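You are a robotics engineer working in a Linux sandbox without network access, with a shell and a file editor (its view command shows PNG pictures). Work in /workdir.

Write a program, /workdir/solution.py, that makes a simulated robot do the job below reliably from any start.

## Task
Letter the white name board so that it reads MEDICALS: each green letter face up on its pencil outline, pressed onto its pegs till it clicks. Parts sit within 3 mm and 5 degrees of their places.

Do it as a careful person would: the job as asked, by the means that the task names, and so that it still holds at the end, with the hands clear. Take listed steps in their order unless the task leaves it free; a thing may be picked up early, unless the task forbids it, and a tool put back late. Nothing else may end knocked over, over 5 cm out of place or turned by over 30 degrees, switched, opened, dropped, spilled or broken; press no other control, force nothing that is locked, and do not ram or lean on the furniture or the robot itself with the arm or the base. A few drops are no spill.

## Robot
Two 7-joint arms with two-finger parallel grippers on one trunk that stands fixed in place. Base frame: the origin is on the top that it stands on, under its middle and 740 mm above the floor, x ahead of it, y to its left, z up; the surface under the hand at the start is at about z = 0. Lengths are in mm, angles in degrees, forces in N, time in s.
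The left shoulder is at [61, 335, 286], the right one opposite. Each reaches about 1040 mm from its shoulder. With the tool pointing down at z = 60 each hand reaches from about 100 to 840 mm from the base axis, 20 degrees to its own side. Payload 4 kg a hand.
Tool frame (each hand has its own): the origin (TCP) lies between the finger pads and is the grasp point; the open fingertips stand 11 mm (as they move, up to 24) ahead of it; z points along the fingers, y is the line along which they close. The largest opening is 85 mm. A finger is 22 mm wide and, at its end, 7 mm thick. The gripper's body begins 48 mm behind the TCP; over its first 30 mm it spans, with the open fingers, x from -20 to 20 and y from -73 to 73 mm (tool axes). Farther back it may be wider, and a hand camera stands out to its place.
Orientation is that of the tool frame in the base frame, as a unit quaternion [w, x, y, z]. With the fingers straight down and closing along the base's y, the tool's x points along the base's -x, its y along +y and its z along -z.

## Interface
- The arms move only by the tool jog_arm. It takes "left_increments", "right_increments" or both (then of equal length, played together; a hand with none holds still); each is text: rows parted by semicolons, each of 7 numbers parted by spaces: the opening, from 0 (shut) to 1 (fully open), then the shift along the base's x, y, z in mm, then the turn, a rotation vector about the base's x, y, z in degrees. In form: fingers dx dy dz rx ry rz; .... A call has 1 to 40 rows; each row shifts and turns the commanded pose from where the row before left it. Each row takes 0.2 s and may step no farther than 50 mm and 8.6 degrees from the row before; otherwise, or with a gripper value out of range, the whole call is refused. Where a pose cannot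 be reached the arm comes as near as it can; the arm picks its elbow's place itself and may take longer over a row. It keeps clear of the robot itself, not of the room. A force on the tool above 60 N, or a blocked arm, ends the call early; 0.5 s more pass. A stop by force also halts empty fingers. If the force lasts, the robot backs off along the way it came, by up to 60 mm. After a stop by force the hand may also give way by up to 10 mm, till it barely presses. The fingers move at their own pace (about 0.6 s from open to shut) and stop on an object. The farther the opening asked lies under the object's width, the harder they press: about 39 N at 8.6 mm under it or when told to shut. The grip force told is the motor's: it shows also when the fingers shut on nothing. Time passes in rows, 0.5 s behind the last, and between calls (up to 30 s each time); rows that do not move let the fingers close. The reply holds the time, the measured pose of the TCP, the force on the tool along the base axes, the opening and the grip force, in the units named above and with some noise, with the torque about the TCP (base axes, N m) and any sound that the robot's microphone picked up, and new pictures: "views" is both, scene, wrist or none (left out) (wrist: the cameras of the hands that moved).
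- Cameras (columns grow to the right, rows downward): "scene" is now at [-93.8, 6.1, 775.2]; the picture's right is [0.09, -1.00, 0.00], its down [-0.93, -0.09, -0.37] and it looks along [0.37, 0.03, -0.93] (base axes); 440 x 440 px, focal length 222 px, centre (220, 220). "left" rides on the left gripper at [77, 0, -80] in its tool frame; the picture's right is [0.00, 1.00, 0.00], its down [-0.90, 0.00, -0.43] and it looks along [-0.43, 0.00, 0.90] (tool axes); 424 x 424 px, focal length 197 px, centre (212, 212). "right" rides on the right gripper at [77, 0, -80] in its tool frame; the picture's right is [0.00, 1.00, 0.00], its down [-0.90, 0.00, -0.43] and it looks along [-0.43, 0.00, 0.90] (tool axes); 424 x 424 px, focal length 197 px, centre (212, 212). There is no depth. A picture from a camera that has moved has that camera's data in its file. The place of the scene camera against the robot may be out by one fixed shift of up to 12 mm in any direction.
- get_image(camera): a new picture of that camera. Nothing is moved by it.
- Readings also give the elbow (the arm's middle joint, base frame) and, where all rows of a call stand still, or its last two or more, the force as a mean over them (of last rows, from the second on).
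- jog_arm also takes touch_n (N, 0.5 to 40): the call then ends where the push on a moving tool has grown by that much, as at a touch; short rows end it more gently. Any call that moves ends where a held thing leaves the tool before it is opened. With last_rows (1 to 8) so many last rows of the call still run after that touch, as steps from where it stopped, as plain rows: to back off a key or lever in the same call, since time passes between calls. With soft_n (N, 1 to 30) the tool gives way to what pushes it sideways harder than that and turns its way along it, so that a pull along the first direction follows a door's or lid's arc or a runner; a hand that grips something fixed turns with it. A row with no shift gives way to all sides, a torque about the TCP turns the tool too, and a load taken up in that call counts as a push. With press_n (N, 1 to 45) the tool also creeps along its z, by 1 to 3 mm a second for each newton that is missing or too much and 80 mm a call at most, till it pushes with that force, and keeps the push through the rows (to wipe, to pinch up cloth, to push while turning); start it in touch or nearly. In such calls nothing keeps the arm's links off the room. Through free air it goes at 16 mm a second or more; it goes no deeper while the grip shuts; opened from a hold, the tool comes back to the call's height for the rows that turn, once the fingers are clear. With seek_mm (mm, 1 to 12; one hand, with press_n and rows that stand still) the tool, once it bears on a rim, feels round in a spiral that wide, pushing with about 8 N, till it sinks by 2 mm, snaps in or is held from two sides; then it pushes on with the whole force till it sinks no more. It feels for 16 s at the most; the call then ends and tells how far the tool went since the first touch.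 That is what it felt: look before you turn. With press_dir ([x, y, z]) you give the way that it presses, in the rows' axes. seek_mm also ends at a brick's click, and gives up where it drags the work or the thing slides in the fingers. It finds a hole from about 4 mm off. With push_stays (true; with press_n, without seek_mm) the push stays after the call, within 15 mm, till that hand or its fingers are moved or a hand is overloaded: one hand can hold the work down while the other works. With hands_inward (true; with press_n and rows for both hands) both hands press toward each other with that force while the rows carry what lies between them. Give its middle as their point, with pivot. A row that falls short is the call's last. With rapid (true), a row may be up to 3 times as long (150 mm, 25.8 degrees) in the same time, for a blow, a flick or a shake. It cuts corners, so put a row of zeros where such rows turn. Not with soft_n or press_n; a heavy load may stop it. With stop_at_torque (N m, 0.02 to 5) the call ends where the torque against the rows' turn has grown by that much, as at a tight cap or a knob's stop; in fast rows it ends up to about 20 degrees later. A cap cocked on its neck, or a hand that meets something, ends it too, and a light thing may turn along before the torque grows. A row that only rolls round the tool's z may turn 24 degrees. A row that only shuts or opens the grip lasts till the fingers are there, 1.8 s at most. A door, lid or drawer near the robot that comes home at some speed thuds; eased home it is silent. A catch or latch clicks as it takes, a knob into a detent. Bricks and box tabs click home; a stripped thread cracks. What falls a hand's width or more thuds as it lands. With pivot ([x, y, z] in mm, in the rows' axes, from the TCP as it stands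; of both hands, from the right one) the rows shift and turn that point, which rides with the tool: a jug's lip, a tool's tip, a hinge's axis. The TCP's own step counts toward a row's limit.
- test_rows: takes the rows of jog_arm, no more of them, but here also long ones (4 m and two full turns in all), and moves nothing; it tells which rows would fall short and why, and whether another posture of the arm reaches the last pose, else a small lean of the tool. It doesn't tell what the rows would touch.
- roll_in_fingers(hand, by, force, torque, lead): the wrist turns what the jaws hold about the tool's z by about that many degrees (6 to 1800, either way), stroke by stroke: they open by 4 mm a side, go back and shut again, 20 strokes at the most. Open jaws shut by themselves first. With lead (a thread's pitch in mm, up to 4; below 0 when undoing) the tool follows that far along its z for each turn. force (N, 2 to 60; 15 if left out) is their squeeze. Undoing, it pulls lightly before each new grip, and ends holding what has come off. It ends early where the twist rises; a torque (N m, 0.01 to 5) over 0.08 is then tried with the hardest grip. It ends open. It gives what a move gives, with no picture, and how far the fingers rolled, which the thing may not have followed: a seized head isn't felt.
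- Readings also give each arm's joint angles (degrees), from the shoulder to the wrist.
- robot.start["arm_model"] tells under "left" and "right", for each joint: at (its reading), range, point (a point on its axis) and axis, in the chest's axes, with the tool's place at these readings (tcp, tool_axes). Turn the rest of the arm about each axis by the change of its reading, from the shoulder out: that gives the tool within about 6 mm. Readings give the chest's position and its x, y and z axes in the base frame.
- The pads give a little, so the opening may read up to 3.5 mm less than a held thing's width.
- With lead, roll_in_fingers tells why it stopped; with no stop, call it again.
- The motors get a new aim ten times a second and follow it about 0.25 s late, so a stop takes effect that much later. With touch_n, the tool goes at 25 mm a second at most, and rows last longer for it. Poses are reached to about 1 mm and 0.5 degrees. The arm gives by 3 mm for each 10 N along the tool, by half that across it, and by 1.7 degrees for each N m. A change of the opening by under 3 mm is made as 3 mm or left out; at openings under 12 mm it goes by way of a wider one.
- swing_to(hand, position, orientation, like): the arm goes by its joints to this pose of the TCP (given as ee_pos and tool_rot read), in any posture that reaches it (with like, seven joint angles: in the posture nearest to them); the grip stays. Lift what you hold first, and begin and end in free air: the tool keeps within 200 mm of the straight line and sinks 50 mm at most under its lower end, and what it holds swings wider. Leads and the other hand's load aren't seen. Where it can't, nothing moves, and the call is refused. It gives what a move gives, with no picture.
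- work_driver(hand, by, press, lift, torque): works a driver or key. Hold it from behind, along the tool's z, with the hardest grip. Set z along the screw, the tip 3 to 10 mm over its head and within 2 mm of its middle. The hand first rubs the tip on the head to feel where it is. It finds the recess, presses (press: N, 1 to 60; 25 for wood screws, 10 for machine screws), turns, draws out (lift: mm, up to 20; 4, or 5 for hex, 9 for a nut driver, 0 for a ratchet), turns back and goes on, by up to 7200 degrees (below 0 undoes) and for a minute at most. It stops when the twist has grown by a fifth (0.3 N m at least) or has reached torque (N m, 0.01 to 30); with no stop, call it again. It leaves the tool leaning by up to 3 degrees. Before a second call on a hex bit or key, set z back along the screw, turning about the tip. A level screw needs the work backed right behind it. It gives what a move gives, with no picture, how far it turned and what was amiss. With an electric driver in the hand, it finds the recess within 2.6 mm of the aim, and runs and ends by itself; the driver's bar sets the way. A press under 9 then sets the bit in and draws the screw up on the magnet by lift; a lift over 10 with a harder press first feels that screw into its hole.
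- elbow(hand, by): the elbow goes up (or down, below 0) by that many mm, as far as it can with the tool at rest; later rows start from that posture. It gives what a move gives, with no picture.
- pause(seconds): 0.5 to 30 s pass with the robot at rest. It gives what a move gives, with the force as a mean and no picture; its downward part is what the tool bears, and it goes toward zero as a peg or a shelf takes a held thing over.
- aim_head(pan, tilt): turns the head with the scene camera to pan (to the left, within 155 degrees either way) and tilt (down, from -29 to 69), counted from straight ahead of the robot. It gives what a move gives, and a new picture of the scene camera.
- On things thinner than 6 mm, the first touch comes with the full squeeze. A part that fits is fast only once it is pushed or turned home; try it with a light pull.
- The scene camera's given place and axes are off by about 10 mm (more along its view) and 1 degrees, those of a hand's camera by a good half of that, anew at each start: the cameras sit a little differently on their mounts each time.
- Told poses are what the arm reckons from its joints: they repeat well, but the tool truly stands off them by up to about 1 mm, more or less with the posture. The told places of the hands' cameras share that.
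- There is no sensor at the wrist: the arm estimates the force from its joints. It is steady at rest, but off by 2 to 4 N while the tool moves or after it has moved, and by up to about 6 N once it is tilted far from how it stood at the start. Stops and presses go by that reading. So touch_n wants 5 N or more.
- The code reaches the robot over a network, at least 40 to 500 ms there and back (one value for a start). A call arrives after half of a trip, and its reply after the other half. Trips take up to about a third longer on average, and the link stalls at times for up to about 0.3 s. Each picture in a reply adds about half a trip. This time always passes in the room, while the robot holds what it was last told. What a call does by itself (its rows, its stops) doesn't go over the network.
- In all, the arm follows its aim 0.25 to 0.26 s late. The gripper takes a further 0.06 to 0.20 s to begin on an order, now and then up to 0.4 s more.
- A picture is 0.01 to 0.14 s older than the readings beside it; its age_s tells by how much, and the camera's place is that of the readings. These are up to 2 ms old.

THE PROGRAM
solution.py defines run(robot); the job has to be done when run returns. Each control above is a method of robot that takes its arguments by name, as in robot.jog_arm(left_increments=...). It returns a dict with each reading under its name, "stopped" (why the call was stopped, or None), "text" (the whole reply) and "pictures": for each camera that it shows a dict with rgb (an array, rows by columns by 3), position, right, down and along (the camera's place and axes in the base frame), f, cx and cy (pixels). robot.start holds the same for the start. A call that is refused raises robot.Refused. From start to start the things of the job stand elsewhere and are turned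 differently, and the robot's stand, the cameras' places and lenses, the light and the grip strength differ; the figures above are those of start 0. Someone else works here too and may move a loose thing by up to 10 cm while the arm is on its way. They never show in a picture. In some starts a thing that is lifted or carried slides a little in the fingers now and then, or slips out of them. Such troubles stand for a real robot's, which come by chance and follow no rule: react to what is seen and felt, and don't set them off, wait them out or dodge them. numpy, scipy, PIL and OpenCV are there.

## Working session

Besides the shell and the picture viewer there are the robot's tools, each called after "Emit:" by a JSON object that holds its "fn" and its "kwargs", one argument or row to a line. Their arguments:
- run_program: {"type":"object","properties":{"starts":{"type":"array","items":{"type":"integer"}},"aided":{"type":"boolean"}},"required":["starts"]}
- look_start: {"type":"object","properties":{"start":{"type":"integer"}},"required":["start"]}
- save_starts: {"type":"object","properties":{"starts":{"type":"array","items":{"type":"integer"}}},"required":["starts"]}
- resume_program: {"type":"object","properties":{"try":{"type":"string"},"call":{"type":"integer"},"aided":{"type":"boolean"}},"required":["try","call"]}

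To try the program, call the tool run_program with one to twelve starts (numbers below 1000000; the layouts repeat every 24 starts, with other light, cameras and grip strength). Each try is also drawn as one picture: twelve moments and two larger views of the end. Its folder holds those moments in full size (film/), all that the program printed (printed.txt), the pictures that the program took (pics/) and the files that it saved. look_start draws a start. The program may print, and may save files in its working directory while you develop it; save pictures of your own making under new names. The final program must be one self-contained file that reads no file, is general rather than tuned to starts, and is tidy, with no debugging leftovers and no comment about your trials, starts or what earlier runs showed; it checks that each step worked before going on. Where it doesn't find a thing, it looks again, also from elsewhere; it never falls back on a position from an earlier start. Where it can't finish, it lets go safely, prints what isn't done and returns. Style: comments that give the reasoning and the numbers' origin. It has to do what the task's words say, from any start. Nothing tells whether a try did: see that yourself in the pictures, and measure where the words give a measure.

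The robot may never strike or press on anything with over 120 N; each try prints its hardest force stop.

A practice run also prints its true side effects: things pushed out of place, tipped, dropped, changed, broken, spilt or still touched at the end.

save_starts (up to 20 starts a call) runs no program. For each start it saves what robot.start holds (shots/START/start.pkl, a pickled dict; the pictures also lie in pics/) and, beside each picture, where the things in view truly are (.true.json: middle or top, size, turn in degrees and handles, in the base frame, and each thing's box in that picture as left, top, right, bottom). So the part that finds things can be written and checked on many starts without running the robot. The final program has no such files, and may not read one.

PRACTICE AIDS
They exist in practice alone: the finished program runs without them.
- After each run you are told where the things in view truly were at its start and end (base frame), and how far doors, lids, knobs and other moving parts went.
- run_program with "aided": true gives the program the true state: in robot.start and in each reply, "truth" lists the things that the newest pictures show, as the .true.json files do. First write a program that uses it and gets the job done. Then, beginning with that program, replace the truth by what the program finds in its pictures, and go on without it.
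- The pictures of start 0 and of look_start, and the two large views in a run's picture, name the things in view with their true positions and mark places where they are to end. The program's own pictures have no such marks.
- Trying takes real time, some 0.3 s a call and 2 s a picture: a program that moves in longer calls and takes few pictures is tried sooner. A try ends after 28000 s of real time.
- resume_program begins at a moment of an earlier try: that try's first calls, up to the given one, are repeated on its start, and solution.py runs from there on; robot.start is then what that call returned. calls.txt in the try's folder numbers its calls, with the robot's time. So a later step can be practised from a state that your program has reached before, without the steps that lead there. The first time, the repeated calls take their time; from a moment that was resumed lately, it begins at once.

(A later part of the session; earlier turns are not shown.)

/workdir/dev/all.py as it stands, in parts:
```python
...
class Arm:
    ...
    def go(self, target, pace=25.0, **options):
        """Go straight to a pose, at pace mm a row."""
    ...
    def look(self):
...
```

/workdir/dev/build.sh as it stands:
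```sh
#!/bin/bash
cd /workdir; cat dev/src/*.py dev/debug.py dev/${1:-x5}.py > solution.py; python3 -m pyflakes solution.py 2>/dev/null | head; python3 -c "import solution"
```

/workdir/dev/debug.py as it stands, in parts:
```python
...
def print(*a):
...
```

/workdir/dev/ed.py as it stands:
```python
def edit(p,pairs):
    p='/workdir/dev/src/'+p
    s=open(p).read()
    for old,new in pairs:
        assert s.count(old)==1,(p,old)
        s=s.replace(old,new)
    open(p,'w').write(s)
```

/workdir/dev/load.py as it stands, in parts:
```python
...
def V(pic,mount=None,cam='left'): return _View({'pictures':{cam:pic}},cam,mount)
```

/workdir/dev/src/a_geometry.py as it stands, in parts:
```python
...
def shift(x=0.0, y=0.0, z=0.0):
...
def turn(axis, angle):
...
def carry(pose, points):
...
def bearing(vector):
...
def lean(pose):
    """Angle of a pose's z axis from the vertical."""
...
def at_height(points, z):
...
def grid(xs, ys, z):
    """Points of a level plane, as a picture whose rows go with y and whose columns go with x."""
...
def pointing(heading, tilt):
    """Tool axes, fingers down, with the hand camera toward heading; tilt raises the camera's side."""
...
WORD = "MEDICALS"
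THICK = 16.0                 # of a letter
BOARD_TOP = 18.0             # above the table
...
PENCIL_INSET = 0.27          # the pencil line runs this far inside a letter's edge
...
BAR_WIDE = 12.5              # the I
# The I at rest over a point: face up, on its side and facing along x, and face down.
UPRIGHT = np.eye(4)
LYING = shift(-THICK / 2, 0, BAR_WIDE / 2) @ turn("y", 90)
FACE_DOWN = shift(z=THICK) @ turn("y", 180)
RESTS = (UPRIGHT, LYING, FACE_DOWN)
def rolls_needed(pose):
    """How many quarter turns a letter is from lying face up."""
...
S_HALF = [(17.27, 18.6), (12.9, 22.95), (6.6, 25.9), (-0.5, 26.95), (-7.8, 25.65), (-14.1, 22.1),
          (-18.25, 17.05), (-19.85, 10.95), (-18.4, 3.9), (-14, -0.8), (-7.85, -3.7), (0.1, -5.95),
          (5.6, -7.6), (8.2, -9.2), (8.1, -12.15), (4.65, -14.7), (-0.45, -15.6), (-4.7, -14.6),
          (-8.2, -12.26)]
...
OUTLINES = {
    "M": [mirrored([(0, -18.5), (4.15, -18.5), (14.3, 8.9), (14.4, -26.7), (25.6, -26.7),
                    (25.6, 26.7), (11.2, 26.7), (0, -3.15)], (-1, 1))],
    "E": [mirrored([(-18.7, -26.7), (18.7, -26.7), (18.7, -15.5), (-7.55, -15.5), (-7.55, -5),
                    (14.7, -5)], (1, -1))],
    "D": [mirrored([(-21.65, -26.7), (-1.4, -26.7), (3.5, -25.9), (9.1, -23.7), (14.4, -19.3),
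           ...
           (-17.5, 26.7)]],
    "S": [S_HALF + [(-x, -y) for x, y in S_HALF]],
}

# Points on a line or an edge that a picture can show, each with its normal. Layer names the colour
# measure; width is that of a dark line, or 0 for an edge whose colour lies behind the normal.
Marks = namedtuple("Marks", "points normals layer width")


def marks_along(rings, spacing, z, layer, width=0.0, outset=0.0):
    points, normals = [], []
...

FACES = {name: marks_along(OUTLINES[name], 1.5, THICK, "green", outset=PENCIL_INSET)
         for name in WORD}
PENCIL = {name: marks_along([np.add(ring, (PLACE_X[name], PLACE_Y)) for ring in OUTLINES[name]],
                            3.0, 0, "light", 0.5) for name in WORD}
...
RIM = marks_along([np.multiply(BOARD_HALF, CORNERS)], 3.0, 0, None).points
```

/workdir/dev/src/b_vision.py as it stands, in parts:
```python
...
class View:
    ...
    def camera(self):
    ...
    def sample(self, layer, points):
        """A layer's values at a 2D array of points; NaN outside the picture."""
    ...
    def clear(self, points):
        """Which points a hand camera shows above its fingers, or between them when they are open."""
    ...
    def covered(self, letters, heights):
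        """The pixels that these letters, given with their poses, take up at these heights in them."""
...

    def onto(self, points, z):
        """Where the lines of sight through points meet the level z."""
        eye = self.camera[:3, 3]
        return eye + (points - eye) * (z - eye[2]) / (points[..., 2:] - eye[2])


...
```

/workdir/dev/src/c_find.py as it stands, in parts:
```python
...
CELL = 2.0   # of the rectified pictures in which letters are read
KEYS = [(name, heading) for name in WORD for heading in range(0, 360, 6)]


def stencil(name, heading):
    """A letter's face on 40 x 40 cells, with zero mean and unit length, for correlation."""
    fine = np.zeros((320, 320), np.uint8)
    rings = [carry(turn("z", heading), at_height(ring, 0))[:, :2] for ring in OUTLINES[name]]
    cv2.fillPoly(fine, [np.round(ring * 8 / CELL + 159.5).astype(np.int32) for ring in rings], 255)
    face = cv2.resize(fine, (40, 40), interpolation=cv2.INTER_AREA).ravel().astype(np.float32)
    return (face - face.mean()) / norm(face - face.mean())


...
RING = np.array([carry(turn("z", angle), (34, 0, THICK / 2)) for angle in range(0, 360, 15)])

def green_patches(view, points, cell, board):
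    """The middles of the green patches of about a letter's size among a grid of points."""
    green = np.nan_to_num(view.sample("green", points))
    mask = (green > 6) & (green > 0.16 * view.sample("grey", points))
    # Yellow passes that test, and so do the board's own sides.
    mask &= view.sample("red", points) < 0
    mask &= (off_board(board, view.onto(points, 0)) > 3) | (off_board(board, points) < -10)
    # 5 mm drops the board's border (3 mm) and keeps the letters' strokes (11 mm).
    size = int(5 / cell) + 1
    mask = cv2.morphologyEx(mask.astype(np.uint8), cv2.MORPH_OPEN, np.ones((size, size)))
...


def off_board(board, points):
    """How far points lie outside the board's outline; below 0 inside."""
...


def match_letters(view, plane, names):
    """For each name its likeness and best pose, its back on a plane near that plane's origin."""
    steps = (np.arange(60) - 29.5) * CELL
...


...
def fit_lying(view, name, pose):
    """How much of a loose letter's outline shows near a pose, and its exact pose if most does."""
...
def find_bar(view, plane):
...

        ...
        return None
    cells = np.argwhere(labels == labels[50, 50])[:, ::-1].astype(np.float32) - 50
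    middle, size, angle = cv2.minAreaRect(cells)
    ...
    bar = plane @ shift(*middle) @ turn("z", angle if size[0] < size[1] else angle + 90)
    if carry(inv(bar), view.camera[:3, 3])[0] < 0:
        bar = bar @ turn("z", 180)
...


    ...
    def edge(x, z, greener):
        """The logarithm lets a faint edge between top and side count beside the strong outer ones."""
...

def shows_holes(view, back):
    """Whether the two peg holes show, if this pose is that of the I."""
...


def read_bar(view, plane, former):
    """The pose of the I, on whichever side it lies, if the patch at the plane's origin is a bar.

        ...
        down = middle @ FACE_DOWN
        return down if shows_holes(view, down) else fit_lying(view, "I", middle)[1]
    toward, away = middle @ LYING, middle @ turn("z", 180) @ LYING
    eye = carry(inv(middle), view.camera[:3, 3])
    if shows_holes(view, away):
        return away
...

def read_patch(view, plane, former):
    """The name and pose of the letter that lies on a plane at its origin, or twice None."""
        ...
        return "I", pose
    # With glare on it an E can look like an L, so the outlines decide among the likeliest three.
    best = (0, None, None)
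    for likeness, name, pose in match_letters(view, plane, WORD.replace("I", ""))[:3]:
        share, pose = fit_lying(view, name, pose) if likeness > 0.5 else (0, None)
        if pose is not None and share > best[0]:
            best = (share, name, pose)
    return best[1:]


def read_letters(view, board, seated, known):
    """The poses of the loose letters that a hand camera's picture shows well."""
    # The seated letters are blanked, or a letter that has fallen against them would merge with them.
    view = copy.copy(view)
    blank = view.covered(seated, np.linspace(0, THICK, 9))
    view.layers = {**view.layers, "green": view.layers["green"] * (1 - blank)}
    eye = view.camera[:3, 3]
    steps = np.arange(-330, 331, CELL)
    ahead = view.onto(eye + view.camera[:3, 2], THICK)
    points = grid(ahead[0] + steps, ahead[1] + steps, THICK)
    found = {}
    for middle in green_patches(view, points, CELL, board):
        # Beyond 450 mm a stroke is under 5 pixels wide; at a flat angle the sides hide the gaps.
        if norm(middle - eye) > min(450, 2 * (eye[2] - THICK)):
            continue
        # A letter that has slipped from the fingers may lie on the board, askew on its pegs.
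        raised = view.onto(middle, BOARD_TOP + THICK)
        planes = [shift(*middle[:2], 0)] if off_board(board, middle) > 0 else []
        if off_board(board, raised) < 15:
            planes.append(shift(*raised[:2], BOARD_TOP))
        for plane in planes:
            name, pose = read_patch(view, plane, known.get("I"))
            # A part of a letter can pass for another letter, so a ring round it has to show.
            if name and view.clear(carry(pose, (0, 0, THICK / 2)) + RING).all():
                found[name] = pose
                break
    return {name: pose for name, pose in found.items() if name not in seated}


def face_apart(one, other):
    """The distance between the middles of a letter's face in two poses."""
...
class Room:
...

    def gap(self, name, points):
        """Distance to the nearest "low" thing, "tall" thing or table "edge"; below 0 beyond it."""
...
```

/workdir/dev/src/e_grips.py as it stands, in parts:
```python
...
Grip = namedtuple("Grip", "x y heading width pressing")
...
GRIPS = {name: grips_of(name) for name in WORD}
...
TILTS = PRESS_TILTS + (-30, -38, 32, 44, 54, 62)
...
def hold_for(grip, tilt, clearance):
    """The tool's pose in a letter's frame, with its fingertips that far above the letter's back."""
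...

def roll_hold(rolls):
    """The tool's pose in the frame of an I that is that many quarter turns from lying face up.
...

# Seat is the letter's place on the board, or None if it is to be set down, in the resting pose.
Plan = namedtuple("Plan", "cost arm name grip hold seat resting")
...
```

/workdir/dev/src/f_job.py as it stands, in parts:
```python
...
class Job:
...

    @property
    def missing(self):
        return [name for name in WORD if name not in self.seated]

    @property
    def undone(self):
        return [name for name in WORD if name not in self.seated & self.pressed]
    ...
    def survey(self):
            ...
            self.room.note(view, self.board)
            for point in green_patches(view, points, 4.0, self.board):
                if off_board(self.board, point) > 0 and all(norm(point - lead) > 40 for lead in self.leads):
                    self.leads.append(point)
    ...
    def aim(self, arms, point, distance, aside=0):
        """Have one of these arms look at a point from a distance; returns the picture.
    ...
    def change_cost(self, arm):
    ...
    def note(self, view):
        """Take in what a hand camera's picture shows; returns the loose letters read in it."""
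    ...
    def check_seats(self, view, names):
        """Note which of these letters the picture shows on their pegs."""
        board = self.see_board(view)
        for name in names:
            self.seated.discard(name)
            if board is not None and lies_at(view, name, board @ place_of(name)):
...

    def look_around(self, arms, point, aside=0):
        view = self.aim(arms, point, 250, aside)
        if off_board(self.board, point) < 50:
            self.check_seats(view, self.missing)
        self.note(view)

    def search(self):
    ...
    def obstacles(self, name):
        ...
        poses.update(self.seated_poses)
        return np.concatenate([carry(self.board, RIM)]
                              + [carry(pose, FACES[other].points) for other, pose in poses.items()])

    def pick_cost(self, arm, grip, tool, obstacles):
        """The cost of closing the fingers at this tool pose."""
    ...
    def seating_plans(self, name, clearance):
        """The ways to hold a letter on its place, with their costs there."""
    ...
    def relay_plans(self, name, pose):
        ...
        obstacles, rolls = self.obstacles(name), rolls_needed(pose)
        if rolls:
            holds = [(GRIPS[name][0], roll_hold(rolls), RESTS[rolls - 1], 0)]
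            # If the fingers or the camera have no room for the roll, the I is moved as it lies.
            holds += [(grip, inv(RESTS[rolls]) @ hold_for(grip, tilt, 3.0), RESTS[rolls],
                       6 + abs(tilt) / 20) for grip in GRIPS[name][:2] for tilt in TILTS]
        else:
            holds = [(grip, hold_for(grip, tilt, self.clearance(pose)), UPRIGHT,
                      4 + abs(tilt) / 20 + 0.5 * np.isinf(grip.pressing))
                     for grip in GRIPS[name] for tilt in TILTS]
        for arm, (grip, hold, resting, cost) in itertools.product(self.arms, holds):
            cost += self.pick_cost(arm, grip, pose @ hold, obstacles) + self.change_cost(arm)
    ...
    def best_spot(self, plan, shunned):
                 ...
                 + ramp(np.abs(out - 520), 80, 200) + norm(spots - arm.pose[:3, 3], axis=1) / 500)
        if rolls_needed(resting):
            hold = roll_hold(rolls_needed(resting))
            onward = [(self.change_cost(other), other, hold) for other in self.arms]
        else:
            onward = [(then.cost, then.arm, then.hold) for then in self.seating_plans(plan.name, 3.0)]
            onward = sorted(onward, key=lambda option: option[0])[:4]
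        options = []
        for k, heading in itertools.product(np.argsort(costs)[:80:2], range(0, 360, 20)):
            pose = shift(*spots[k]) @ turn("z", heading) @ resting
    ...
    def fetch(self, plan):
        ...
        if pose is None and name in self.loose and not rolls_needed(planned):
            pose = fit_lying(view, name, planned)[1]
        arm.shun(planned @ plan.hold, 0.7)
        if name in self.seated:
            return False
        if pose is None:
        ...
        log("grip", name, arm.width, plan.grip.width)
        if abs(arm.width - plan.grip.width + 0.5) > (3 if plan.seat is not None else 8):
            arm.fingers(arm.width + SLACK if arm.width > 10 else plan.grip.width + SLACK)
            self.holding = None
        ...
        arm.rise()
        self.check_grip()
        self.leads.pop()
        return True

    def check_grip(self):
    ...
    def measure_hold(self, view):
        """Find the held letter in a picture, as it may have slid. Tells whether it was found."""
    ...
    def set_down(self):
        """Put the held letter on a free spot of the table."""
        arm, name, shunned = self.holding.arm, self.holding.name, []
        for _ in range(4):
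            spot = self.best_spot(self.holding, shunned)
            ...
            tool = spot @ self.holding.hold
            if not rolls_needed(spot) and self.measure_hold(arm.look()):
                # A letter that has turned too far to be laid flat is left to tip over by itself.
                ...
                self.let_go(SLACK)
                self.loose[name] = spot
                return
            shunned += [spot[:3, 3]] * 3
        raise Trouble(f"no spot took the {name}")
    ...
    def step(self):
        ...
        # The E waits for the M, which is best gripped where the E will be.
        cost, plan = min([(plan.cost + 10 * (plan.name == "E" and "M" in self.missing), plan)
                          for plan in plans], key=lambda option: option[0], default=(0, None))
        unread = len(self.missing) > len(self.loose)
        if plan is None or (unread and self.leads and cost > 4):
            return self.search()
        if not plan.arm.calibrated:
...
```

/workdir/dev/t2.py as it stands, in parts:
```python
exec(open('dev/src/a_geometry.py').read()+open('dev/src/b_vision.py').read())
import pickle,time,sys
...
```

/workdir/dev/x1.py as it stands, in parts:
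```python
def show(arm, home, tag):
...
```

```bash
cd /workdir && cp -r dev/src dev/src_020 && python3 - <<'E'
exec(open('/workdir/dev/ed.py').read())
edit('a_geometry.py',[
('''# The I at rest over a point: face up, on its side and facing along x, and face down.
''','''# A letter at rest over a point: face up, on its side and facing along x, and face down.
'''),
('''    "S": [S_HALF + [(-x, -y) for x, y in S_HALF]],
}
''','''    "S": [S_HALF + [(-x, -y) for x, y in S_HALF]],
}
# Face down, the L and the S show their mirror images, which go by small letters here. The others
# look the same from behind but for their peg holes, which lie as the pegs stand on the board.
OUTLINES.update({name.lower(): [[(-x, y) for x, y in OUTLINES[name][0][::-1]]] for name in "LS"})
HOLES = {"M": ((-20, -17), (20.3, 17)), "E": ((-12.6, -17.4), (9.3, 20.6)),
         "D": ((-16.1, 16.6), (16.4, 0)), "I": ((0, -17.7), (0, 17.7)),
         "C": ((1.9, -20.3), (1.9, 20.3)), "A": ((-17.3, -19), (-0.3, 18.6))}
'''),
('''FACES = {name: marks_along(OUTLINES[name], 1.5, THICK, "green", outset=PENCIL_INSET)
         for name in WORD}
''','''FACES = {name: marks_along(rings, 1.5, THICK, "green", outset=PENCIL_INSET)
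         for name, rings in OUTLINES.items()}
''')])
edit('b_vision.py',[
('''    def onto(self, points, z):''','''    def without(self, letters, heights=np.linspace(0, THICK, 9)):
        """This view with the green taken out of these letters."""
        view = copy.copy(self)
        green = self.layers["green"] * (1 - self.covered(letters, heights))
        view.layers = {**self.layers, "green": green}
        return view

    def onto(self, points, z):''')])
p='/workdir/dev/src/c_find.py'; s=open(p).read()
def between(a,b,new):
    global s
    i=s.index(a); j=s.index(b,i); s=s[:i]+new+s[j:]
between('def green_patches(','def off_board(','''def green_mask(view, points, board):
    """Which points of a level grid look as green as a letter."""
    green = np.nan_to_num(view.sample("green", points))
    mask = (green > 6) & (green > 0.16 * view.sample("grey", points))
    # Yellow passes that test, and so do the board's own sides.
    mask &= view.sample("red", points) < 0
    return mask & ((off_board(board, view.onto(points, 0)) > 3) | (off_board(board, points) < -10))


def patches(mask, points):
    """The points of each patch in a grid's mask that is about as large as a letter, or a few."""
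    cell = norm(points[0, 1] - points[0, 0])
    # 5 mm drops the board's border (3 mm) and keeps the letters' strokes (11 mm).
    size = int(5 / cell) + 1
    mask = cv2.morphologyEx(mask.astype(np.uint8), cv2.MORPH_OPEN, np.ones((size, size)))
    count, labels, stats, _ = cv2.connectedComponentsWithStats(mask)
    return [points[labels == k] for k in range(1, count)
            if 250 < stats[k, cv2.CC_STAT_AREA] * cell ** 2 < 9000]


def box_round(points):
    """The frame of the smallest rectangle round level points, y along it; its width and length."""
    middle, size, angle = cv2.minAreaRect(points[:, :2].astype(np.float32))
    frame = shift(*middle, points[0, 2]) @ turn("z", angle if size[0] < size[1] else angle + 90)
    return frame, min(size), max(size)


def green_spots(view, board):
    """The middles of the green patches that a hand camera is near enough to read."""
    eye = view.camera[:3, 3]
    steps = np.arange(-330, 331, CELL)
    ahead = view.onto(eye + view.camera[:3, 2], THICK)
    points = grid(ahead[0] + steps, ahead[1] + steps, THICK)
    spots = []
    for patch in patches(green_mask(view, points, board), points):
        spots.append(patch.mean(0))
        frame, _, length = box_round(patch)
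        # A long patch may be two letters that touch.
        if length > 80:
            spots += list(carry(frame, [(0, side * (length / 2 - 26), 0) for side in (-1, 1)]))
    # Beyond 450 mm a stroke is under 5 pixels wide; at a flat angle the sides hide the gaps.
    return [spot for spot in spots if norm(spot - eye) < min(450, 2 * (eye[2] - THICK))]


''')
between('KEYS = [','\n\n\ndef stencil','''SHAPES = [name for name in OUTLINES if name != "I"]
KEYS = [(name, heading) for name in SHAPES for heading in range(0, 360, 6)]''')
s=s.replace('''def match_letters(view, plane, names):
    """For each name its''','''def match_letters(view, plane):
    """For each shape its''').replace("    for name in names:\n        own =","    for name in SHAPES:\n        own =")
between('    cells = np.argwhere(labels == labels[50, 50])','    if carry(inv(bar), view.camera[:3, 3])[0] < 0:','''    cells = grid(steps, steps, 0)[labels == labels[50, 50]]
    bar, width, length = box_round(cells)
    if not (48 < length < 72 and 10 < width < 38 and len(cells) > 0.78 * width * length):
        return None
    bar = plane @ bar
''')
between('def shows_holes(','def read_bar(','''def shows_holes(view, name, pose):
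    """Whether the two peg holes show, with the letter in this pose."""
    steps, dark = np.arange(-7, 7.1, 0.5), 0
    for x, y in HOLES[name]:
        luma = view.sample("luma", carry(pose, grid(x + steps, y + steps, 0)))
        luma = cv2.blur(np.nan_to_num(luma), (5, 5))
        # Shade may fall across a letter, so a spot is compared with those 4.5 mm (9 cells) from it.
        beside = np.min([luma[:-18, 9:-9], luma[18:, 9:-9], luma[9:-9, :-18], luma[9:-9, 18:]], 0)
        dark += (beside - luma[9:-9, 9:-9]) / (beside + 10) / 2
    log("holes", name, round(dark.max(), 2))
    # Holes are darker by a third at least; grain makes up to 0.07.
    return dark.max() > 0.14


''')
s=s.replace("shows_holes(view, down)",'shows_holes(view, "I", down)').replace("shows_holes(view, away)",'shows_holes(view, "I", away)')
between('''    # With glare on it an E''','def face_apart(','''    # With glare on it an E can look like an L, so the outlines decide among the likeliest three.
    fits = [(*fit_lying(view, name, pose), name)
            for likeness, name, pose in match_letters(view, plane)[:3] if likeness > 0.5]
    _, pose, name = max(fits, key=lambda found: found[0], default=(0, None, None))
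    if pose is None:
        return None, None
    down = pose @ FACE_DOWN @ turn("z", 180 if name in "EDC" else 0)
    if name.islower() or (name in HOLES and shows_holes(view, name, down)):
        return name.upper(), down
    return name, pose


def read_letters(view, board, seated, known):
    """The poses of the loose letters that a hand camera's picture shows well."""
    # Letters that are accounted for are blanked, or one that has fallen against them would merge.
    view, found = view.without(seated), {}
    for spot in green_spots(view, board):
        # A letter that has slipped from the fingers may lie on the board, askew on its pegs.
        raised = view.onto(spot, BOARD_TOP + THICK)
        planes = [shift(*spot[:2], 0)] if off_board(board, spot) > 0 else []
        if off_board(board, raised) < 15:
            planes.append(shift(*raised[:2], BOARD_TOP))
        for plane in planes:
            name, pose = read_patch(view, plane, known.get("I"))
            # A part of a letter can pass for another letter, so a ring round it has to show.
            if name and name not in seated and view.clear(middle_of(pose) + RING).all():
                found[name] = pose
                view = view.without({name: pose})
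                break
    return found


def middle_of(pose):
    return carry(pose, (0, 0, THICK / 2))


''')
open(p,'w').write(s)

p='/workdir/dev/src/e_grips.py'; s=open(p).read()
between('def roll_hold(','# Seat is the','''def grips_at_rest(name, rolls):
    """A letter's grips as seen from above, when it is that many quarter turns from face up."""
    if rolls == 1:
        # By its ends. On its edge, a letter other than the I is 35 to 61 mm long.
        return [Grip(0, 0, heading, 54 if name == "I" else 62, np.inf) for heading in (0, 180)]
    if rolls == 2:
        return [grip._replace(x=-grip.x, heading=180 - grip.heading) for grip in GRIPS[name]]
    return GRIPS[name]


# A letter on its side is gripped at a tilt of -30 and set down, a quarter turn later, at 60.
# The TCP lies where a corner of the fingertips stays 2 mm above the table both times.
ROLL_HOLD = shift(-18.6, 0, 21.7) @ pointing(0, 60)
# A letter that lies face down is gripped at -38 and let go just over the table at 84, as low as
# the gripper's body allows. It is then 32 degrees past upright, and tips onto its back.
TIPPING = shift(z=42) @ pointing(0, 84)


def turnings(name, rolls):
    """The ways to turn a letter face up: the grip, the hold, and its pose when it is let go."""
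    if rolls == 1:
        yield grips_at_rest(name, 1)[0], ROLL_HOLD, UPRIGHT
    if rolls == 2:
        for grip in grips_at_rest(name, 2):
            hold = inv(FACE_DOWN) @ hold_for(grip, -38, 3.0)
            yield grip, hold, TIPPING @ inv(hold)


''')
open(p,'w').write(s)

edit('f_job.py',[
('''    @property
    def undone(self):''','''    @property
    def unread(self):
        return [name for name in self.missing if name not in self.loose]

    @property
    def undone(self):'''),
('''            for point in green_patches(view, points, 4.0, self.board):
''','''            for patch in patches(green_mask(view, points, self.board), points):
                point = patch.mean(0)
'''),
('''    def look_around(self, arms, point, aside=0):
        view = self.aim(arms, point, 250, aside)
        if off_board(self.board, point) < 50:
            self.check_seats(view, self.missing)
        self.note(view)
''','''    def look_at(self, arms, point, aside):
        view = self.aim(arms, point, 250, aside)
        if off_board(self.board, point) < 50:
            self.check_seats(view, self.missing)
        self.note(view)
        return view

    def look_around(self, arms, point, aside=0):
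        """Look at a place, and more closely at anything green near it that wasn't there before."""
        view = self.look_at(arms, point, aside)
        for spot in green_spots(view.without({**self.seated_poses, **self.loose}), self.board):
            new = off_board(self.board, spot) < 25 or self.room.gap("low", spot) > 0
            if new and self.unread and norm(spot - point) < 150:
                return self.size_up(spot)

    def size_up(self, spot):
        """Look at a patch from three sides. If it stays unread, it is a letter that stands on edge.

        What is green from all sides, at the level on which it stands, is its footprint.
        """
        steps, unread = np.arange(-70.0, 71), self.unread
        points = grid(spot[0] + steps, spot[1] + steps, BOARD_TOP * (off_board(self.board, spot) < 0))
        foot = True
        for aside in (-110, 0, 110):
            view = self.look_at([self.working], spot, aside)
            if self.unread != unread:
                return
            foot &= green_mask(view.without({**self.seated_poses, **self.loose}, [0]), points, self.board)
        for patch in patches(foot, points):
            frame, width, length = box_round(patch)
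            log("footprint", frame[:3, 3], bearing(frame[:, 0]), width, length)
            # Which letter it is, and to which side it faces, shows once it has been laid flat.
            if width < 32 and 30 < length < 70:
                self.loose[unread[0]] = frame @ LYING
'''),
('''        return np.concatenate([carry(self.board, RIM)]
                              + [carry(pose, FACES[other].points) for other, pose in poses.items()])
''','''        return np.concatenate([carry(self.board, RIM)]
                              + [carry(pose, FACES[other].points[::2] - (0, 0, below))
                                 for other, pose in poses.items() for below in (0, THICK)])
'''),
('''        if rolls:
            holds = [(GRIPS[name][0], roll_hold(rolls), RESTS[rolls - 1], 0)]
            # If the fingers or the camera have no room for the roll, the I is moved as it lies.
            holds += [(grip, inv(RESTS[rolls]) @ hold_for(grip, tilt, 3.0), RESTS[rolls],
                       6 + abs(tilt) / 20) for grip in GRIPS[name][:2] for tilt in TILTS]
        else:
            holds = [(grip, hold_for(grip, tilt, self.clearance(pose)), UPRIGHT,
                      4 + abs(tilt) / 20 + 0.5 * np.isinf(grip.pressing))
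                     for grip in GRIPS[name] for tilt in TILTS]
''','''        rest = RESTS[rolls]
        clearance = self.clearance(pose @ inv(rest))
        holds = [(grip, inv(rest) @ hold_for(grip, tilt, clearance), rest,
                  4 + abs(tilt) / 20 + 0.5 * np.isinf(grip.pressing) + 1.5 * (rolls > 0))
                 for grip in grips_at_rest(name, rolls) for tilt in TILTS]
        # Turning it over beats moving it as it lies, but takes room and a bare table.
        if clearance <= 3:
            holds += [(*turning, 0) for turning in turnings(name, rolls)]
'''),
('''        if rolls_needed(resting):
            hold = roll_hold(rolls_needed(resting))
            onward = [(self.change_cost(other), other, hold) for other in self.arms]
        else:
            onward = [(then.cost, then.arm, then.hold) for then in self.seating_plans(plan.name, 3.0)]
            onward = sorted(onward, key=lambda option: option[0])[:4]
''','''        onward = [(self.change_cost(other), other, hold) for other in self.arms
                  for _, hold, _ in turnings(plan.name, rolls_needed(resting))]
        if resting is UPRIGHT:
            onward = [(then.cost, then.arm, then.hold) for then in self.seating_plans(plan.name, 3.0)]
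        onward = sorted(onward, key=lambda option: option[0])[:4]
'''),
('''            pose = fit_lying(view, name, planned)[1]
''','''            pose = fit_lying(view, name, planned)[1]
        if pose is None and name in self.loose and name != "I" and rolls_needed(planned) == 1:
            pose = planned
'''),
('''        if abs(arm.width - plan.grip.width + 0.5) > (3 if plan.seat is not None else 8):
''','''        # To go on its pegs it has to sit as planned; to be moved about, any firm hold will do.
        if abs(arm.width - plan.grip.width + 0.5) > (plan.grip.width / 2 if plan.seat is None else 3):
'''),
('''        self.check_grip()
        self.leads.pop()
''','''        self.room.vacate(pose[:3, 3])
        self.check_grip()
        self.leads.pop()
'''),
('''            if not rolls_needed(spot) and self.measure_hold(arm.look()):''','''            if lean(spot) < 1 and self.measure_hold(arm.look()):'''),
('''                self.loose[name] = spot
                return
''','''                if any(self.holding_rest is rest for rest in RESTS):
                    self.loose[name] = spot
                    return None
                return self.look_around([arm], at_height(spot[:2, 3], 10))
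'''.replace("self.holding_rest","resting")),
('''        arm, name, shunned = self.holding.arm, self.holding.name, []
''','''        arm, name, resting = self.holding.arm, self.holding.name, self.holding.resting
        shunned = []
'''),
('''        cost, plan = min([(plan.cost + 10 * (plan.name == "E" and "M" in self.missing), plan)
                          for plan in plans], key=lambda option: option[0], default=(0, None))
        unread = len(self.missing) > len(self.loose)
        if plan is None or (unread and self.leads and cost > 4):
''','''        # A letter that has fallen on the board is in the way of the others, and goes first.
        cost, plan = min([(plan.cost + 10 * (plan.name == "E" and "M" in self.missing)
                           - 20 * (off_board(self.board, self.loose[plan.name][:3, 3]) < 20), plan)
                          for plan in plans], key=lambda option: option[0], default=(0, None))
        if plan is None or (self.unread and self.leads and cost > 4):
'''),
])
edit('c_find.py',[('''    def gap(self, name, points):''','''    def vacate(self, point):
        """A letter has been taken from here, so the table that it hid is bare."""
        for mask in (self.seen, self.certain):
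            mask[norm((self.POINTS - point)[..., :2], axis=-1) < 45] = 1

    def gap(self, name, points):''')])
E
dev/build.sh x6
cat > dev/t37.py <<'E'
exec(open('dev/load.py').read())
R=pickle.load(open('dev/holes.pkl','rb')); L=[]
def log(*a): L.append(a)
out=[]
for run,i,p,m,back,has,px,top in R:
    if run=='011_start32' and i>70: continue
    shows_holes(V(p,m),'I',back); out.append((has,px,top,L[-1][2]))
out=np.array(out,float); P=out[out[:,0]>0]; N=out[out[:,0]==0]
print(N[np.argsort(-N[:,3])[:5]]); Q=P[P[:,1]>4]; print(Q[np.argsort(Q[:,3])[:10]])
E
python3 dev/t37.py
```

```text
[[0.   9.21 0.   0.06]
 [0.   9.25 0.   0.06]
 [0.   9.24 0.   0.05]
 [0.   8.94 0.   0.04]
 [0.   0.27 0.   0.04]]
[[1.   4.84 0.   0.17]
 [1.   5.02 0.   0.2 ]
 [1.   4.97 0.   0.22]
 [1.   4.57 0.   0.25]
 [1.   4.58 0.   0.26]
 [1.   4.79 0.   0.26]
 [1.   4.6  0.   0.29]
 [1.   9.52 0.   0.34]
 [1.   9.09 0.   0.35]
 [1.   8.97 0.   0.36]]
```

```bash
cd /workdir; ls; ls dev dev/src; wc -l dev/src/*.py; cat dev/build.sh; cat dev/src/a_geometry.py
```

```text
dev
pics
runs
shots
solution.py
start0
dev:
all.py
avg.npy
avg.py
ba.py
ba2.py
bars.pkl
base.py
boards.pkl
boards13.pkl
build.sh
col.py
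dbg.py
debug.py
drops.py
e1.py
e2.py
e3.py
ed.py
hands.pkl
holes.pkl
kin.py
list.py
load.py
m0.png
m1.png
m2.png
m3.png
mkboard.py
mkhand.py
mont.py
pics.py
pics2.py
poly.pkl
poly.py
pr.sh
rect.py
replay.py
runs
shots
showlog.py
src
src_020
t.py
t1.py
t10.py
t11.py
t12.py
t13.py
t14.py
t15.py
t16.py
t17.py
t18.py
t19.py
t2.py
t20.py
t21.py
t22.py
t23.py
t24.py
t25.py
t26.py
t27.py
t28.py
t29.py
t3.py
t30.py
t31.py
t32.py
t33.py
t34.py
t35.py
t36.py
t37.py
t38.py
t39.py
t4.py
t5.py
t6.py
t7.py
t8.py
t9.py
v.png
v2.png
views.pkl
x1.py
x2.py
x3.py
x4.py
x5.py
x6.py

dev/src:
a_geometry.py
b_vision.py
c_find.py
d_arm.py
e_grips.py
f_job.py
  180 dev/src/a_geometry.py
  183 dev/src/b_vision.py
  437 dev/src/c_find.py
  268 dev/src/d_arm.py
   85 dev/src/e_grips.py
  589 dev/src/f_job.py
 1742 total
#!/bin/bash
cd /workdir; cat dev/src/*.py dev/debug.py dev/${1:-x5}.py > solution.py; python3 -m pyflakes solution.py 2>/dev/null | head; python3 -c "import solution"
"""Letter the name board MEDICALS.

The scene camera finds the board and whatever is green. Each hand calibrates its own camera on the
board, then reads the letters by their shape. A letter is gripped by its edges, measured in the
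fingers against the board's markings in one and the same picture, lowered onto its pegs and pressed
till it clicks. A letter that lies on its side, or that no hand can take straight to its place, is
first set down on a free spot of the table.

Lengths are in mm, angles in degrees, forces in N. A pose is a 4 x 4 matrix.
"""
import copy
import itertools
from collections import namedtuple

import cv2
import numpy as np
from numpy.linalg import inv, norm
from scipy.optimize import least_squares
from scipy.spatial.transform import Rotation


# ---------------------------------------------------------------- poses

def shift(x=0.0, y=0.0, z=0.0):
    pose = np.eye(4)
    pose[:3, 3] = x, y, z
    return pose


def turn(axis, angle):
    i, j = {"x": (1, 2), "y": (2, 0), "z": (0, 1)}[axis]
    c, s = np.cos(np.radians(angle)), np.sin(np.radians(angle))
    pose = np.eye(4)
    pose[i, i], pose[i, j], pose[j, i], pose[j, j] = c, -s, s, c
    return pose


def nudge(six):
    """The pose of a shift and a rotation vector."""
    pose = shift(*six[:3])
    pose[:3, :3] = Rotation.from_rotvec(six[3:], degrees=True).as_matrix()
    return pose


def step_between(start, end):
    """Shift and rotation vector, in base axes, that lead from one pose to another."""
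    spin = Rotation.from_matrix(end[:3, :3] @ start[:3, :3].T).as_rotvec(degrees=True)
    return np.r_[end[:3, 3] - start[:3, 3], spin]


def carry(pose, points):
    return np.asarray(points, float) @ pose[:3, :3].T + pose[:3, 3]


def bearing(vector):
    return np.degrees(np.arctan2(vector[1], vector[0]))


def lean(pose):
    """Angle of a pose's z axis from the vertical."""
    return np.degrees(np.arccos(np.clip(pose[2, 2], -1, 1)))


def wrap(angle):
    return (angle + 180) % 360 - 180


def at_height(points, z):
    points = np.asarray(points, float)
    return np.concatenate([points, np.full_like(points[..., :1], z)], -1)


def grid(xs, ys, z):
    """Points of a level plane, as a picture whose rows go with y and whose columns go with x."""
    return at_height(np.stack(np.meshgrid(xs, ys), -1), z)


def pointing(heading, tilt):
    """Tool axes, fingers down, with the hand camera toward heading; tilt raises the camera's side."""
    return turn("z", heading) @ turn("x", 180) @ turn("y", tilt)


# ---------------------------------------------------------------- the board and its letters
# The shapes are measured off the board, in rectified close-ups of its pencil outlines. A letter's
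# frame has its origin in the middle of its back, x along the writing and z toward its face; the
# board's frame has the same axes, in the middle of its top.

WORD = "MEDICALS"
THICK = 16.0                 # of a letter
BOARD_TOP = 18.0             # above the table
BOARD_HALF = (235.0, 70.0)
BAND_HALF = (228.0, 63.0)    # middle line of the green border
PEG_HIGH = 7.0
PENCIL_INSET = 0.27          # the pencil line runs this far inside a letter's edge
PLACE_X = dict(zip(WORD, (-169, -111, -58, -16.5, 23.5, 77, 129, 175)))
PLACE_Y = -20.0
BAR_WIDE = 12.5              # the I
# A letter at rest over a point: face up, on its side and facing along x, and face down.
UPRIGHT = np.eye(4)
LYING = shift(-THICK / 2, 0, BAR_WIDE / 2) @ turn("y", 90)
FACE_DOWN = shift(z=THICK) @ turn("y", 180)
RESTS = (UPRIGHT, LYING, FACE_DOWN)


def rolls_needed(pose):
    """How many quarter turns a letter is from lying face up."""
    return int((lean(pose) + 30) // 90)


def mirrored(half, factor):
    return half + [(x * factor[0], y * factor[1]) for x, y in reversed(half)]


S_HALF = [(17.27, 18.6), (12.9, 22.95), (6.6, 25.9), (-0.5, 26.95), (-7.8, 25.65), (-14.1, 22.1),
          (-18.25, 17.05), (-19.85, 10.95), (-18.4, 3.9), (-14, -0.8), (-7.85, -3.7), (0.1, -5.95),
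          (5.6, -7.6), (8.2, -9.2), (8.1, -12.15), (4.65, -14.7), (-0.45, -15.6), (-4.7, -14.6),
          (-8.2, -12.26)]

# Outer rings run anticlockwise and holes clockwise, so the letter is always on the left.
OUTLINES = {
    "M": [mirrored([(0, -18.5), (4.15, -18.5), (14.3, 8.9), (14.4, -26.7), (25.6, -26.7),
                    (25.6, 26.7), (11.2, 26.7), (0, -3.15)], (-1, 1))],
    "E": [mirrored([(-18.7, -26.7), (18.7, -26.7), (18.7, -15.5), (-7.55, -15.5), (-7.55, -5),
                    (14.7, -5)], (1, -1))],
    "D": [mirrored([(-21.65, -26.7), (-1.4, -26.7), (3.5, -25.9), (9.1, -23.7), (14.4, -19.3),
                    (18.35, -13.7), (20.7, -7.6), (21.85, 0)], (1, -1)),
          mirrored([(-10.45, 15.5), (-2.5, 15.5), (2.35, 14.55), (6.6, 11.3), (9.35, 6.6),
                    (10.7, 0)], (1, -1))],
    "I": [mirrored([(6, -26.7), (6, 26.7)], (-1, 1))],
    "C": [mirrored([(-10.2, 0), (-8.95, 6.3), (-6.25, 11.2), (-2, 14.5), (3.2, 15.6), (8.05, 13.9),
                    (12.2, 10.05), (20.85, 16.6), (17, 21.3), (10.95, 25.05), (4.6, 26.8),
                    (-2.1, 26.35), (-8.4, 23.8), (-13.35, 19.9), (-17.5, 14.7), (-20.2, 7.7),
                    (-21.35, 0)], (1, -1))],
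    "A": [mirrored([(8.9, -16.65), (12.35, -26.7), (24.45, -26.7), (6.75, 26.7)], (-1, 1)),
          [(5.6, -6.87), (-5.6, -6.87), (0, 10.2)]],
    "L": [[(-17.5, -26.7), (17.5, -26.7), (17.5, -15.5), (-6.4, -15.5), (-6.4, 26.7),
           (-17.5, 26.7)]],
    "S": [S_HALF + [(-x, -y) for x, y in S_HALF]],
}
# Face down, the L and the S show their mirror images, which go by small letters here. The others
# look the same from behind but for their peg holes, which lie as the pegs stand on the board.
OUTLINES.update({name.lower(): [[(-x, y) for x, y in OUTLINES[name][0][::-1]]] for name in "LS"})
HOLES = {"M": ((-20, -17), (20.3, 17)), "E": ((-12.6, -17.4), (9.3, 20.6)),
         "D": ((-16.1, 16.6), (16.4, 0)), "I": ((0, -17.7), (0, 17.7)),
         "C": ((1.9, -20.3), (1.9, 20.3)), "A": ((-17.3, -19), (-0.3, 18.6))}

# Points on a line or an edge that a picture can show, each with its normal. Layer names the colour
# measure; width is that of a dark line, or 0 for an edge whose colour lies behind the normal.
Marks = namedtuple("Marks", "points normals layer width")


def marks_along(rings, spacing, z, layer, width=0.0, outset=0.0):
    points, normals = [], []
    for ring in rings:
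        for a, b in zip(np.array(ring, float), np.roll(ring, -1, axis=0)):
            length = norm(b - a)
            if length < 2:
                continue
            along = (b - a) / length
            normal = np.array([along[1], -along[0]])
            # Blur rounds the corners, so the points keep 1.2 mm away from them.
            count = max(1, round((length - 2.4) / spacing))
            for s in 1.2 + (length - 2.4) * (np.arange(count) + 0.5) / count:
                points.append(a + s * along + outset * normal)
                normals.append(normal)
    return Marks(at_height(points, z), at_height(normals, 0), layer, width)


def place_of(name):
    return shift(PLACE_X[name], PLACE_Y)


FACES = {name: marks_along(rings, 1.5, THICK, "green", outset=PENCIL_INSET)
         for name, rings in OUTLINES.items()}
PENCIL = {name: marks_along([np.add(ring, (PLACE_X[name], PLACE_Y)) for ring in OUTLINES[name]],
                            3.0, 0, "light", 0.5) for name in WORD}
CORNERS = [(-1, -1), (1, -1), (1, 1), (-1, 1)]
BAND = marks_along([np.multiply(BAND_HALF, CORNERS)], 4.0, 0, "light", 3.0)
RIM = marks_along([np.multiply(BOARD_HALF, CORNERS)], 3.0, 0, None).points
```

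```bash
cd /workdir; cat dev/src/b_vision.py
```

```text
# ---------------------------------------------------------------- measuring in pictures

class View:
    """A picture with its camera. The mount, once it is known, corrects the camera's told pose."""

    def __init__(self, reply, camera, mount=None):
        picture = reply["pictures"][camera]
        r, g, b = cv2.split(picture["rgb"].astype(np.float32))
        # Red is the channel in which the green border and the blue table are darkest.
        self.layers = {"light": r, "green": g - (r + b) / 2, "red": r - (g + b) / 2,
                       "blue": (b - r) / (b + r + 10), "grey": (r + g + b) / 3,
                       "luma": 0.3 * r + 0.59 * g + 0.11 * b}
        axes = np.stack([picture["right"], picture["down"], picture["along"]], 1)
        self.told = shift(*picture["position"])
        self.told[:3, :3] = Rotation.from_matrix(axes).as_matrix()
        self.mount, self.on_hand = mount, camera != "scene"
        self.focal = picture["f"]
        self.centre = np.array([picture["cx"], picture["cy"]]) - 0.5

    @property
    def camera(self):
        return self.told if self.mount is None else self.told @ self.mount

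    @property
    def doubt(self):
        """The angle in radians by which a line of sight may be off, its origin's error included."""
        return 0.005 if self.mount is not None else 0.018 if self.on_hand else 0.028

    def pixels(self, points):
        seen = carry(inv(self.camera), points)
        return seen[..., :2] / np.maximum(seen[..., 2:], 1.0) * self.focal + self.centre

    def sample(self, layer, points):
        """A layer's values at a 2D array of points; NaN outside the picture."""
        where = self.pixels(points).astype(np.float32)
        return cv2.remap(self.layers[layer], where[..., 0], where[..., 1], cv2.INTER_LINEAR,
                         borderValue=np.nan)

    def clear(self, points):
        """Which points a hand camera shows above its fingers, or between them when they are open."""
        across, down = np.moveaxis(self.pixels(points) - self.centre, -1, 0) / self.focal
        between = (np.abs(across) < 0.22) & (down < 0.6)
        return (np.abs(across) < 1.05) & (down > -1.05) & ((down < 0.09) | between)

    def covered(self, letters, heights):
        """The pixels that these letters, given with their poses, take up at these heights in them."""
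        mask = np.zeros(self.layers["green"].shape, np.uint8)
        for (name, pose), z in itertools.product(letters.items(), heights):
            rings = [self.pixels(carry(pose, at_height(ring, z))) for ring in OUTLINES[name]]
            if np.abs(rings[0]).max() < 2000:
                cv2.fillPoly(mask, [np.round(ring * 8).astype(np.int32) for ring in rings], 1, shift=3)
        return cv2.dilate(mask, np.ones((3, 3))).astype(np.float32)

    def without(self, letters, heights=np.linspace(0, THICK, 9)):
        """This view with the green taken out of these letters."""
        view = copy.copy(self)
        green = self.layers["green"] * (1 - self.covered(letters, heights))
        view.layers = {**self.layers, "green": green}
        return view

    def onto(self, points, z):
        """Where the lines of sight through points meet the level z."""
        eye = self.camera[:3, 3]
        return eye + (points - eye) * (z - eye[2]) / (points[..., 2:] - eye[2])


# Where marks were found: the marks' own points, the pixels, and the normals in the picture.
# Shown is the sum of the squared x parts of the normals of all marks that weren't hidden.
Trace = namedtuple("Trace", "points normals pixels across shown")


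def trace(view, pose, marks, reach, faint=False):
    """Look for each mark along its normal, up to reach mm from where the pose puts it.

    With faint, a step in brightness stands in for a green edge that doesn't show.
    """
    here = view.pixels(carry(pose, marks.points))
    tangents = np.cross(marks.normals, (0, 0, 1))
    along = view.pixels(carry(pose, marks.points + tangents)) - here
    across = along[:, ::-1] * (1, -1) / (norm(along, axis=1, keepdims=True) + 1e-9)
    pixel = max(norm(carry(inv(view.camera) @ pose, marks.points), axis=1).min(), 100) / view.focal
    pitch = pixel / 4
    # The profile is compared half a line's width plus the blur to either side of each spot.
    side = round((marks.width / 2 + (2.0 if marks.width else 1.0) * pixel) / pitch)
    count = round(reach / pitch) + side
    offsets = np.arange(-count - side, count + side + 1) * pitch
    spots = carry(pose, marks.points[:, None] + marks.normals[:, None] * offsets[:, None])
    profile = view.sample(marks.layer, spots)
    before, middle, after = profile[:, :-2 * side], profile[:, side:-side], profile[:, 2 * side:]
    offsets = offsets[side:-side]
    if marks.width:
        # A line is darker than both of its sides, which are alike; that rules out plain edges.
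        white = np.maximum(before, after) + 30
        response = ((before + after) / 2 - middle) / white
        merit = response - np.abs(before - after) / white
        least = 0.15 if marks.width > 1 else 0.025
    else:
        response = merit = before - after
        least = 5.0 if marks.layer == "green" else 15.0
    if faint:
        # Glare or shade can take the green out of a face; then a tenth of its brightness will do.
        # Three profiles side by side even out the grain.
        luma = sum(view.sample("luma", spots + aside * tangents[:, None] @ pose[:3, :3].T)
                   for aside in (-0.6, 0, 0.6)) / 3
        before, after = luma[:, :-2 * side], luma[:, 2 * side:]
        pale = ~(merit[:, np.abs(offsets) <= reach] > least).any(1, keepdims=True)
        response = merit = np.where(
            pale, 10 * least * np.abs(before - after) / (np.maximum(before, after) + 30), merit)
    response, merit = np.nan_to_num(response), np.nan_to_num(merit)
    merit = merit * (np.abs(offsets) <= reach) * (1 - 0.4 * (offsets / reach) ** 2)
    best, rows = merit.argmax(1), np.arange(len(merit))
    near = np.abs(np.arange(len(offsets)) - best[:, None]) <= 1.5 * side
    weight = np.clip(response - 0.4 * response[rows, best, None], 0, None) * near
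    offset = weight @ offsets / (weight.sum(1) + 1e-9)
    if marks.layer == "green":
        # The cameras blur colour twice as much as brightness, so a step in brightness that lies
        # within a pixel tells better where the edge is. Light mixes before the gamma of 2.2.
        bright = np.nan_to_num(view.sample("luma", spots)) ** 2.2
        step = np.abs(bright[:, side + 2:2 - side] - bright[:, side - 2:-2 - side])
        step *= np.abs(offsets - offset[:, None]) < 1.5 * pixel
        top = step.max(1)
        weight = np.clip(step - 0.5 * top[:, None], 0, None)
        clear = top > 0.3 * bright[rows, best + side]
        offset = np.where(clear, weight @ offsets / (weight.sum(1) + 1e-9), offset)
    # Fingers and letters are far darker in red than the board, even in the hand's shadow.
    shown = np.isfinite(profile).all(1)
    if marks.layer != "green":
        shown &= view.sample("light", carry(pose, marks.points)[None])[0] > 30
        shown &= np.nan_to_num(view.sample("light", spots) - view.sample("green", spots)).max(1) > 70
        # At a grazing angle, with over 3 mm to a pixel, the board's markings run together.
        beside = view.pixels(carry(pose, marks.points + marks.normals)) - here
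        shown &= np.abs((beside * across).sum(1)) > 1 / 3
    found = shown & (merit[rows, best] > least)
    if 0 < marks.width < 1:
        # Where the white is blown out, a pencil line may vanish.
        shown &= found | (np.median(profile, 1) < 248)
    pixels = view.pixels(carry(pose, marks.points + marks.normals * offset[:, None]))
    return Trace(marks.points[found], marks.normals[found], pixels[found], across[found],
                 (marks.normals[shown, 0] ** 2).sum())


def misses(view, pose, traces, swell=0.0):
    """Distances in pixels between the marks, moved outward by swell, and where they were found."""
    return np.concatenate([
        ((view.pixels(carry(pose, t.points + swell * t.normals)) - t.pixels) * t.across).sum(1)
        for t in traces])


def solve(errors, spread, first):
    """Parameters that make pixel errors small, given how far from 0 each is expected to be.

    Neighbouring marks err alike, so each counts as good to half a pixel only. The Cauchy loss
    lets stray marks go, and also an expectation that the picture clearly contradicts.
    """
    spread = np.array(spread, float)
    result = least_squares(lambda x: np.r_[errors(x * spread) / 0.5, x], first / spread,
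                           loss="cauchy", max_nfev=25)
    return result.x * spread


Fit = namedtuple("Fit", "pose share share_x firm_x")


def fit(view, pose, all_marks, spread, reaches, faint=False):
    """Refine a pose on a picture, in rounds of ever shorter reach.

    Spread gives the expected error of the pose in its own axes, and that of the edges' swell (blur
    and exposure move all edges of a thing outward or inward alike). Returns the pose, and for the
    marks the share that lie right and the share and amount of those that fix the pose along x.
    Faint edges are easily mistaken, so they count only in the rounds of the shortest reach.
    """
    found, x = pose, np.zeros(7)
    for reach in reaches:
        traces = [trace(view, found, marks, reach, faint and reach <= 2) for marks in all_marks]
        x = solve(lambda x: misses(view, pose @ nudge(x[:6]), traces, x[6]), spread, x)
        found = pose @ nudge(x[:6])
    # A mark lies right within 0.8 pixels or, close to the camera, within half a millimetre.
    off = misses(view, found, traces, x[6])
    right = np.abs(off) < np.maximum(np.abs(misses(view, found, traces, x[6] + 0.5) - off), 0.8)
    firm = (np.concatenate([t.normals for t in traces])[right, 0] ** 2).sum()
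    return Fit(found, right.sum() / sum(len(marks.points) for marks in all_marks),
               firm / (sum(t.shown for t in traces) + 1), firm)
```

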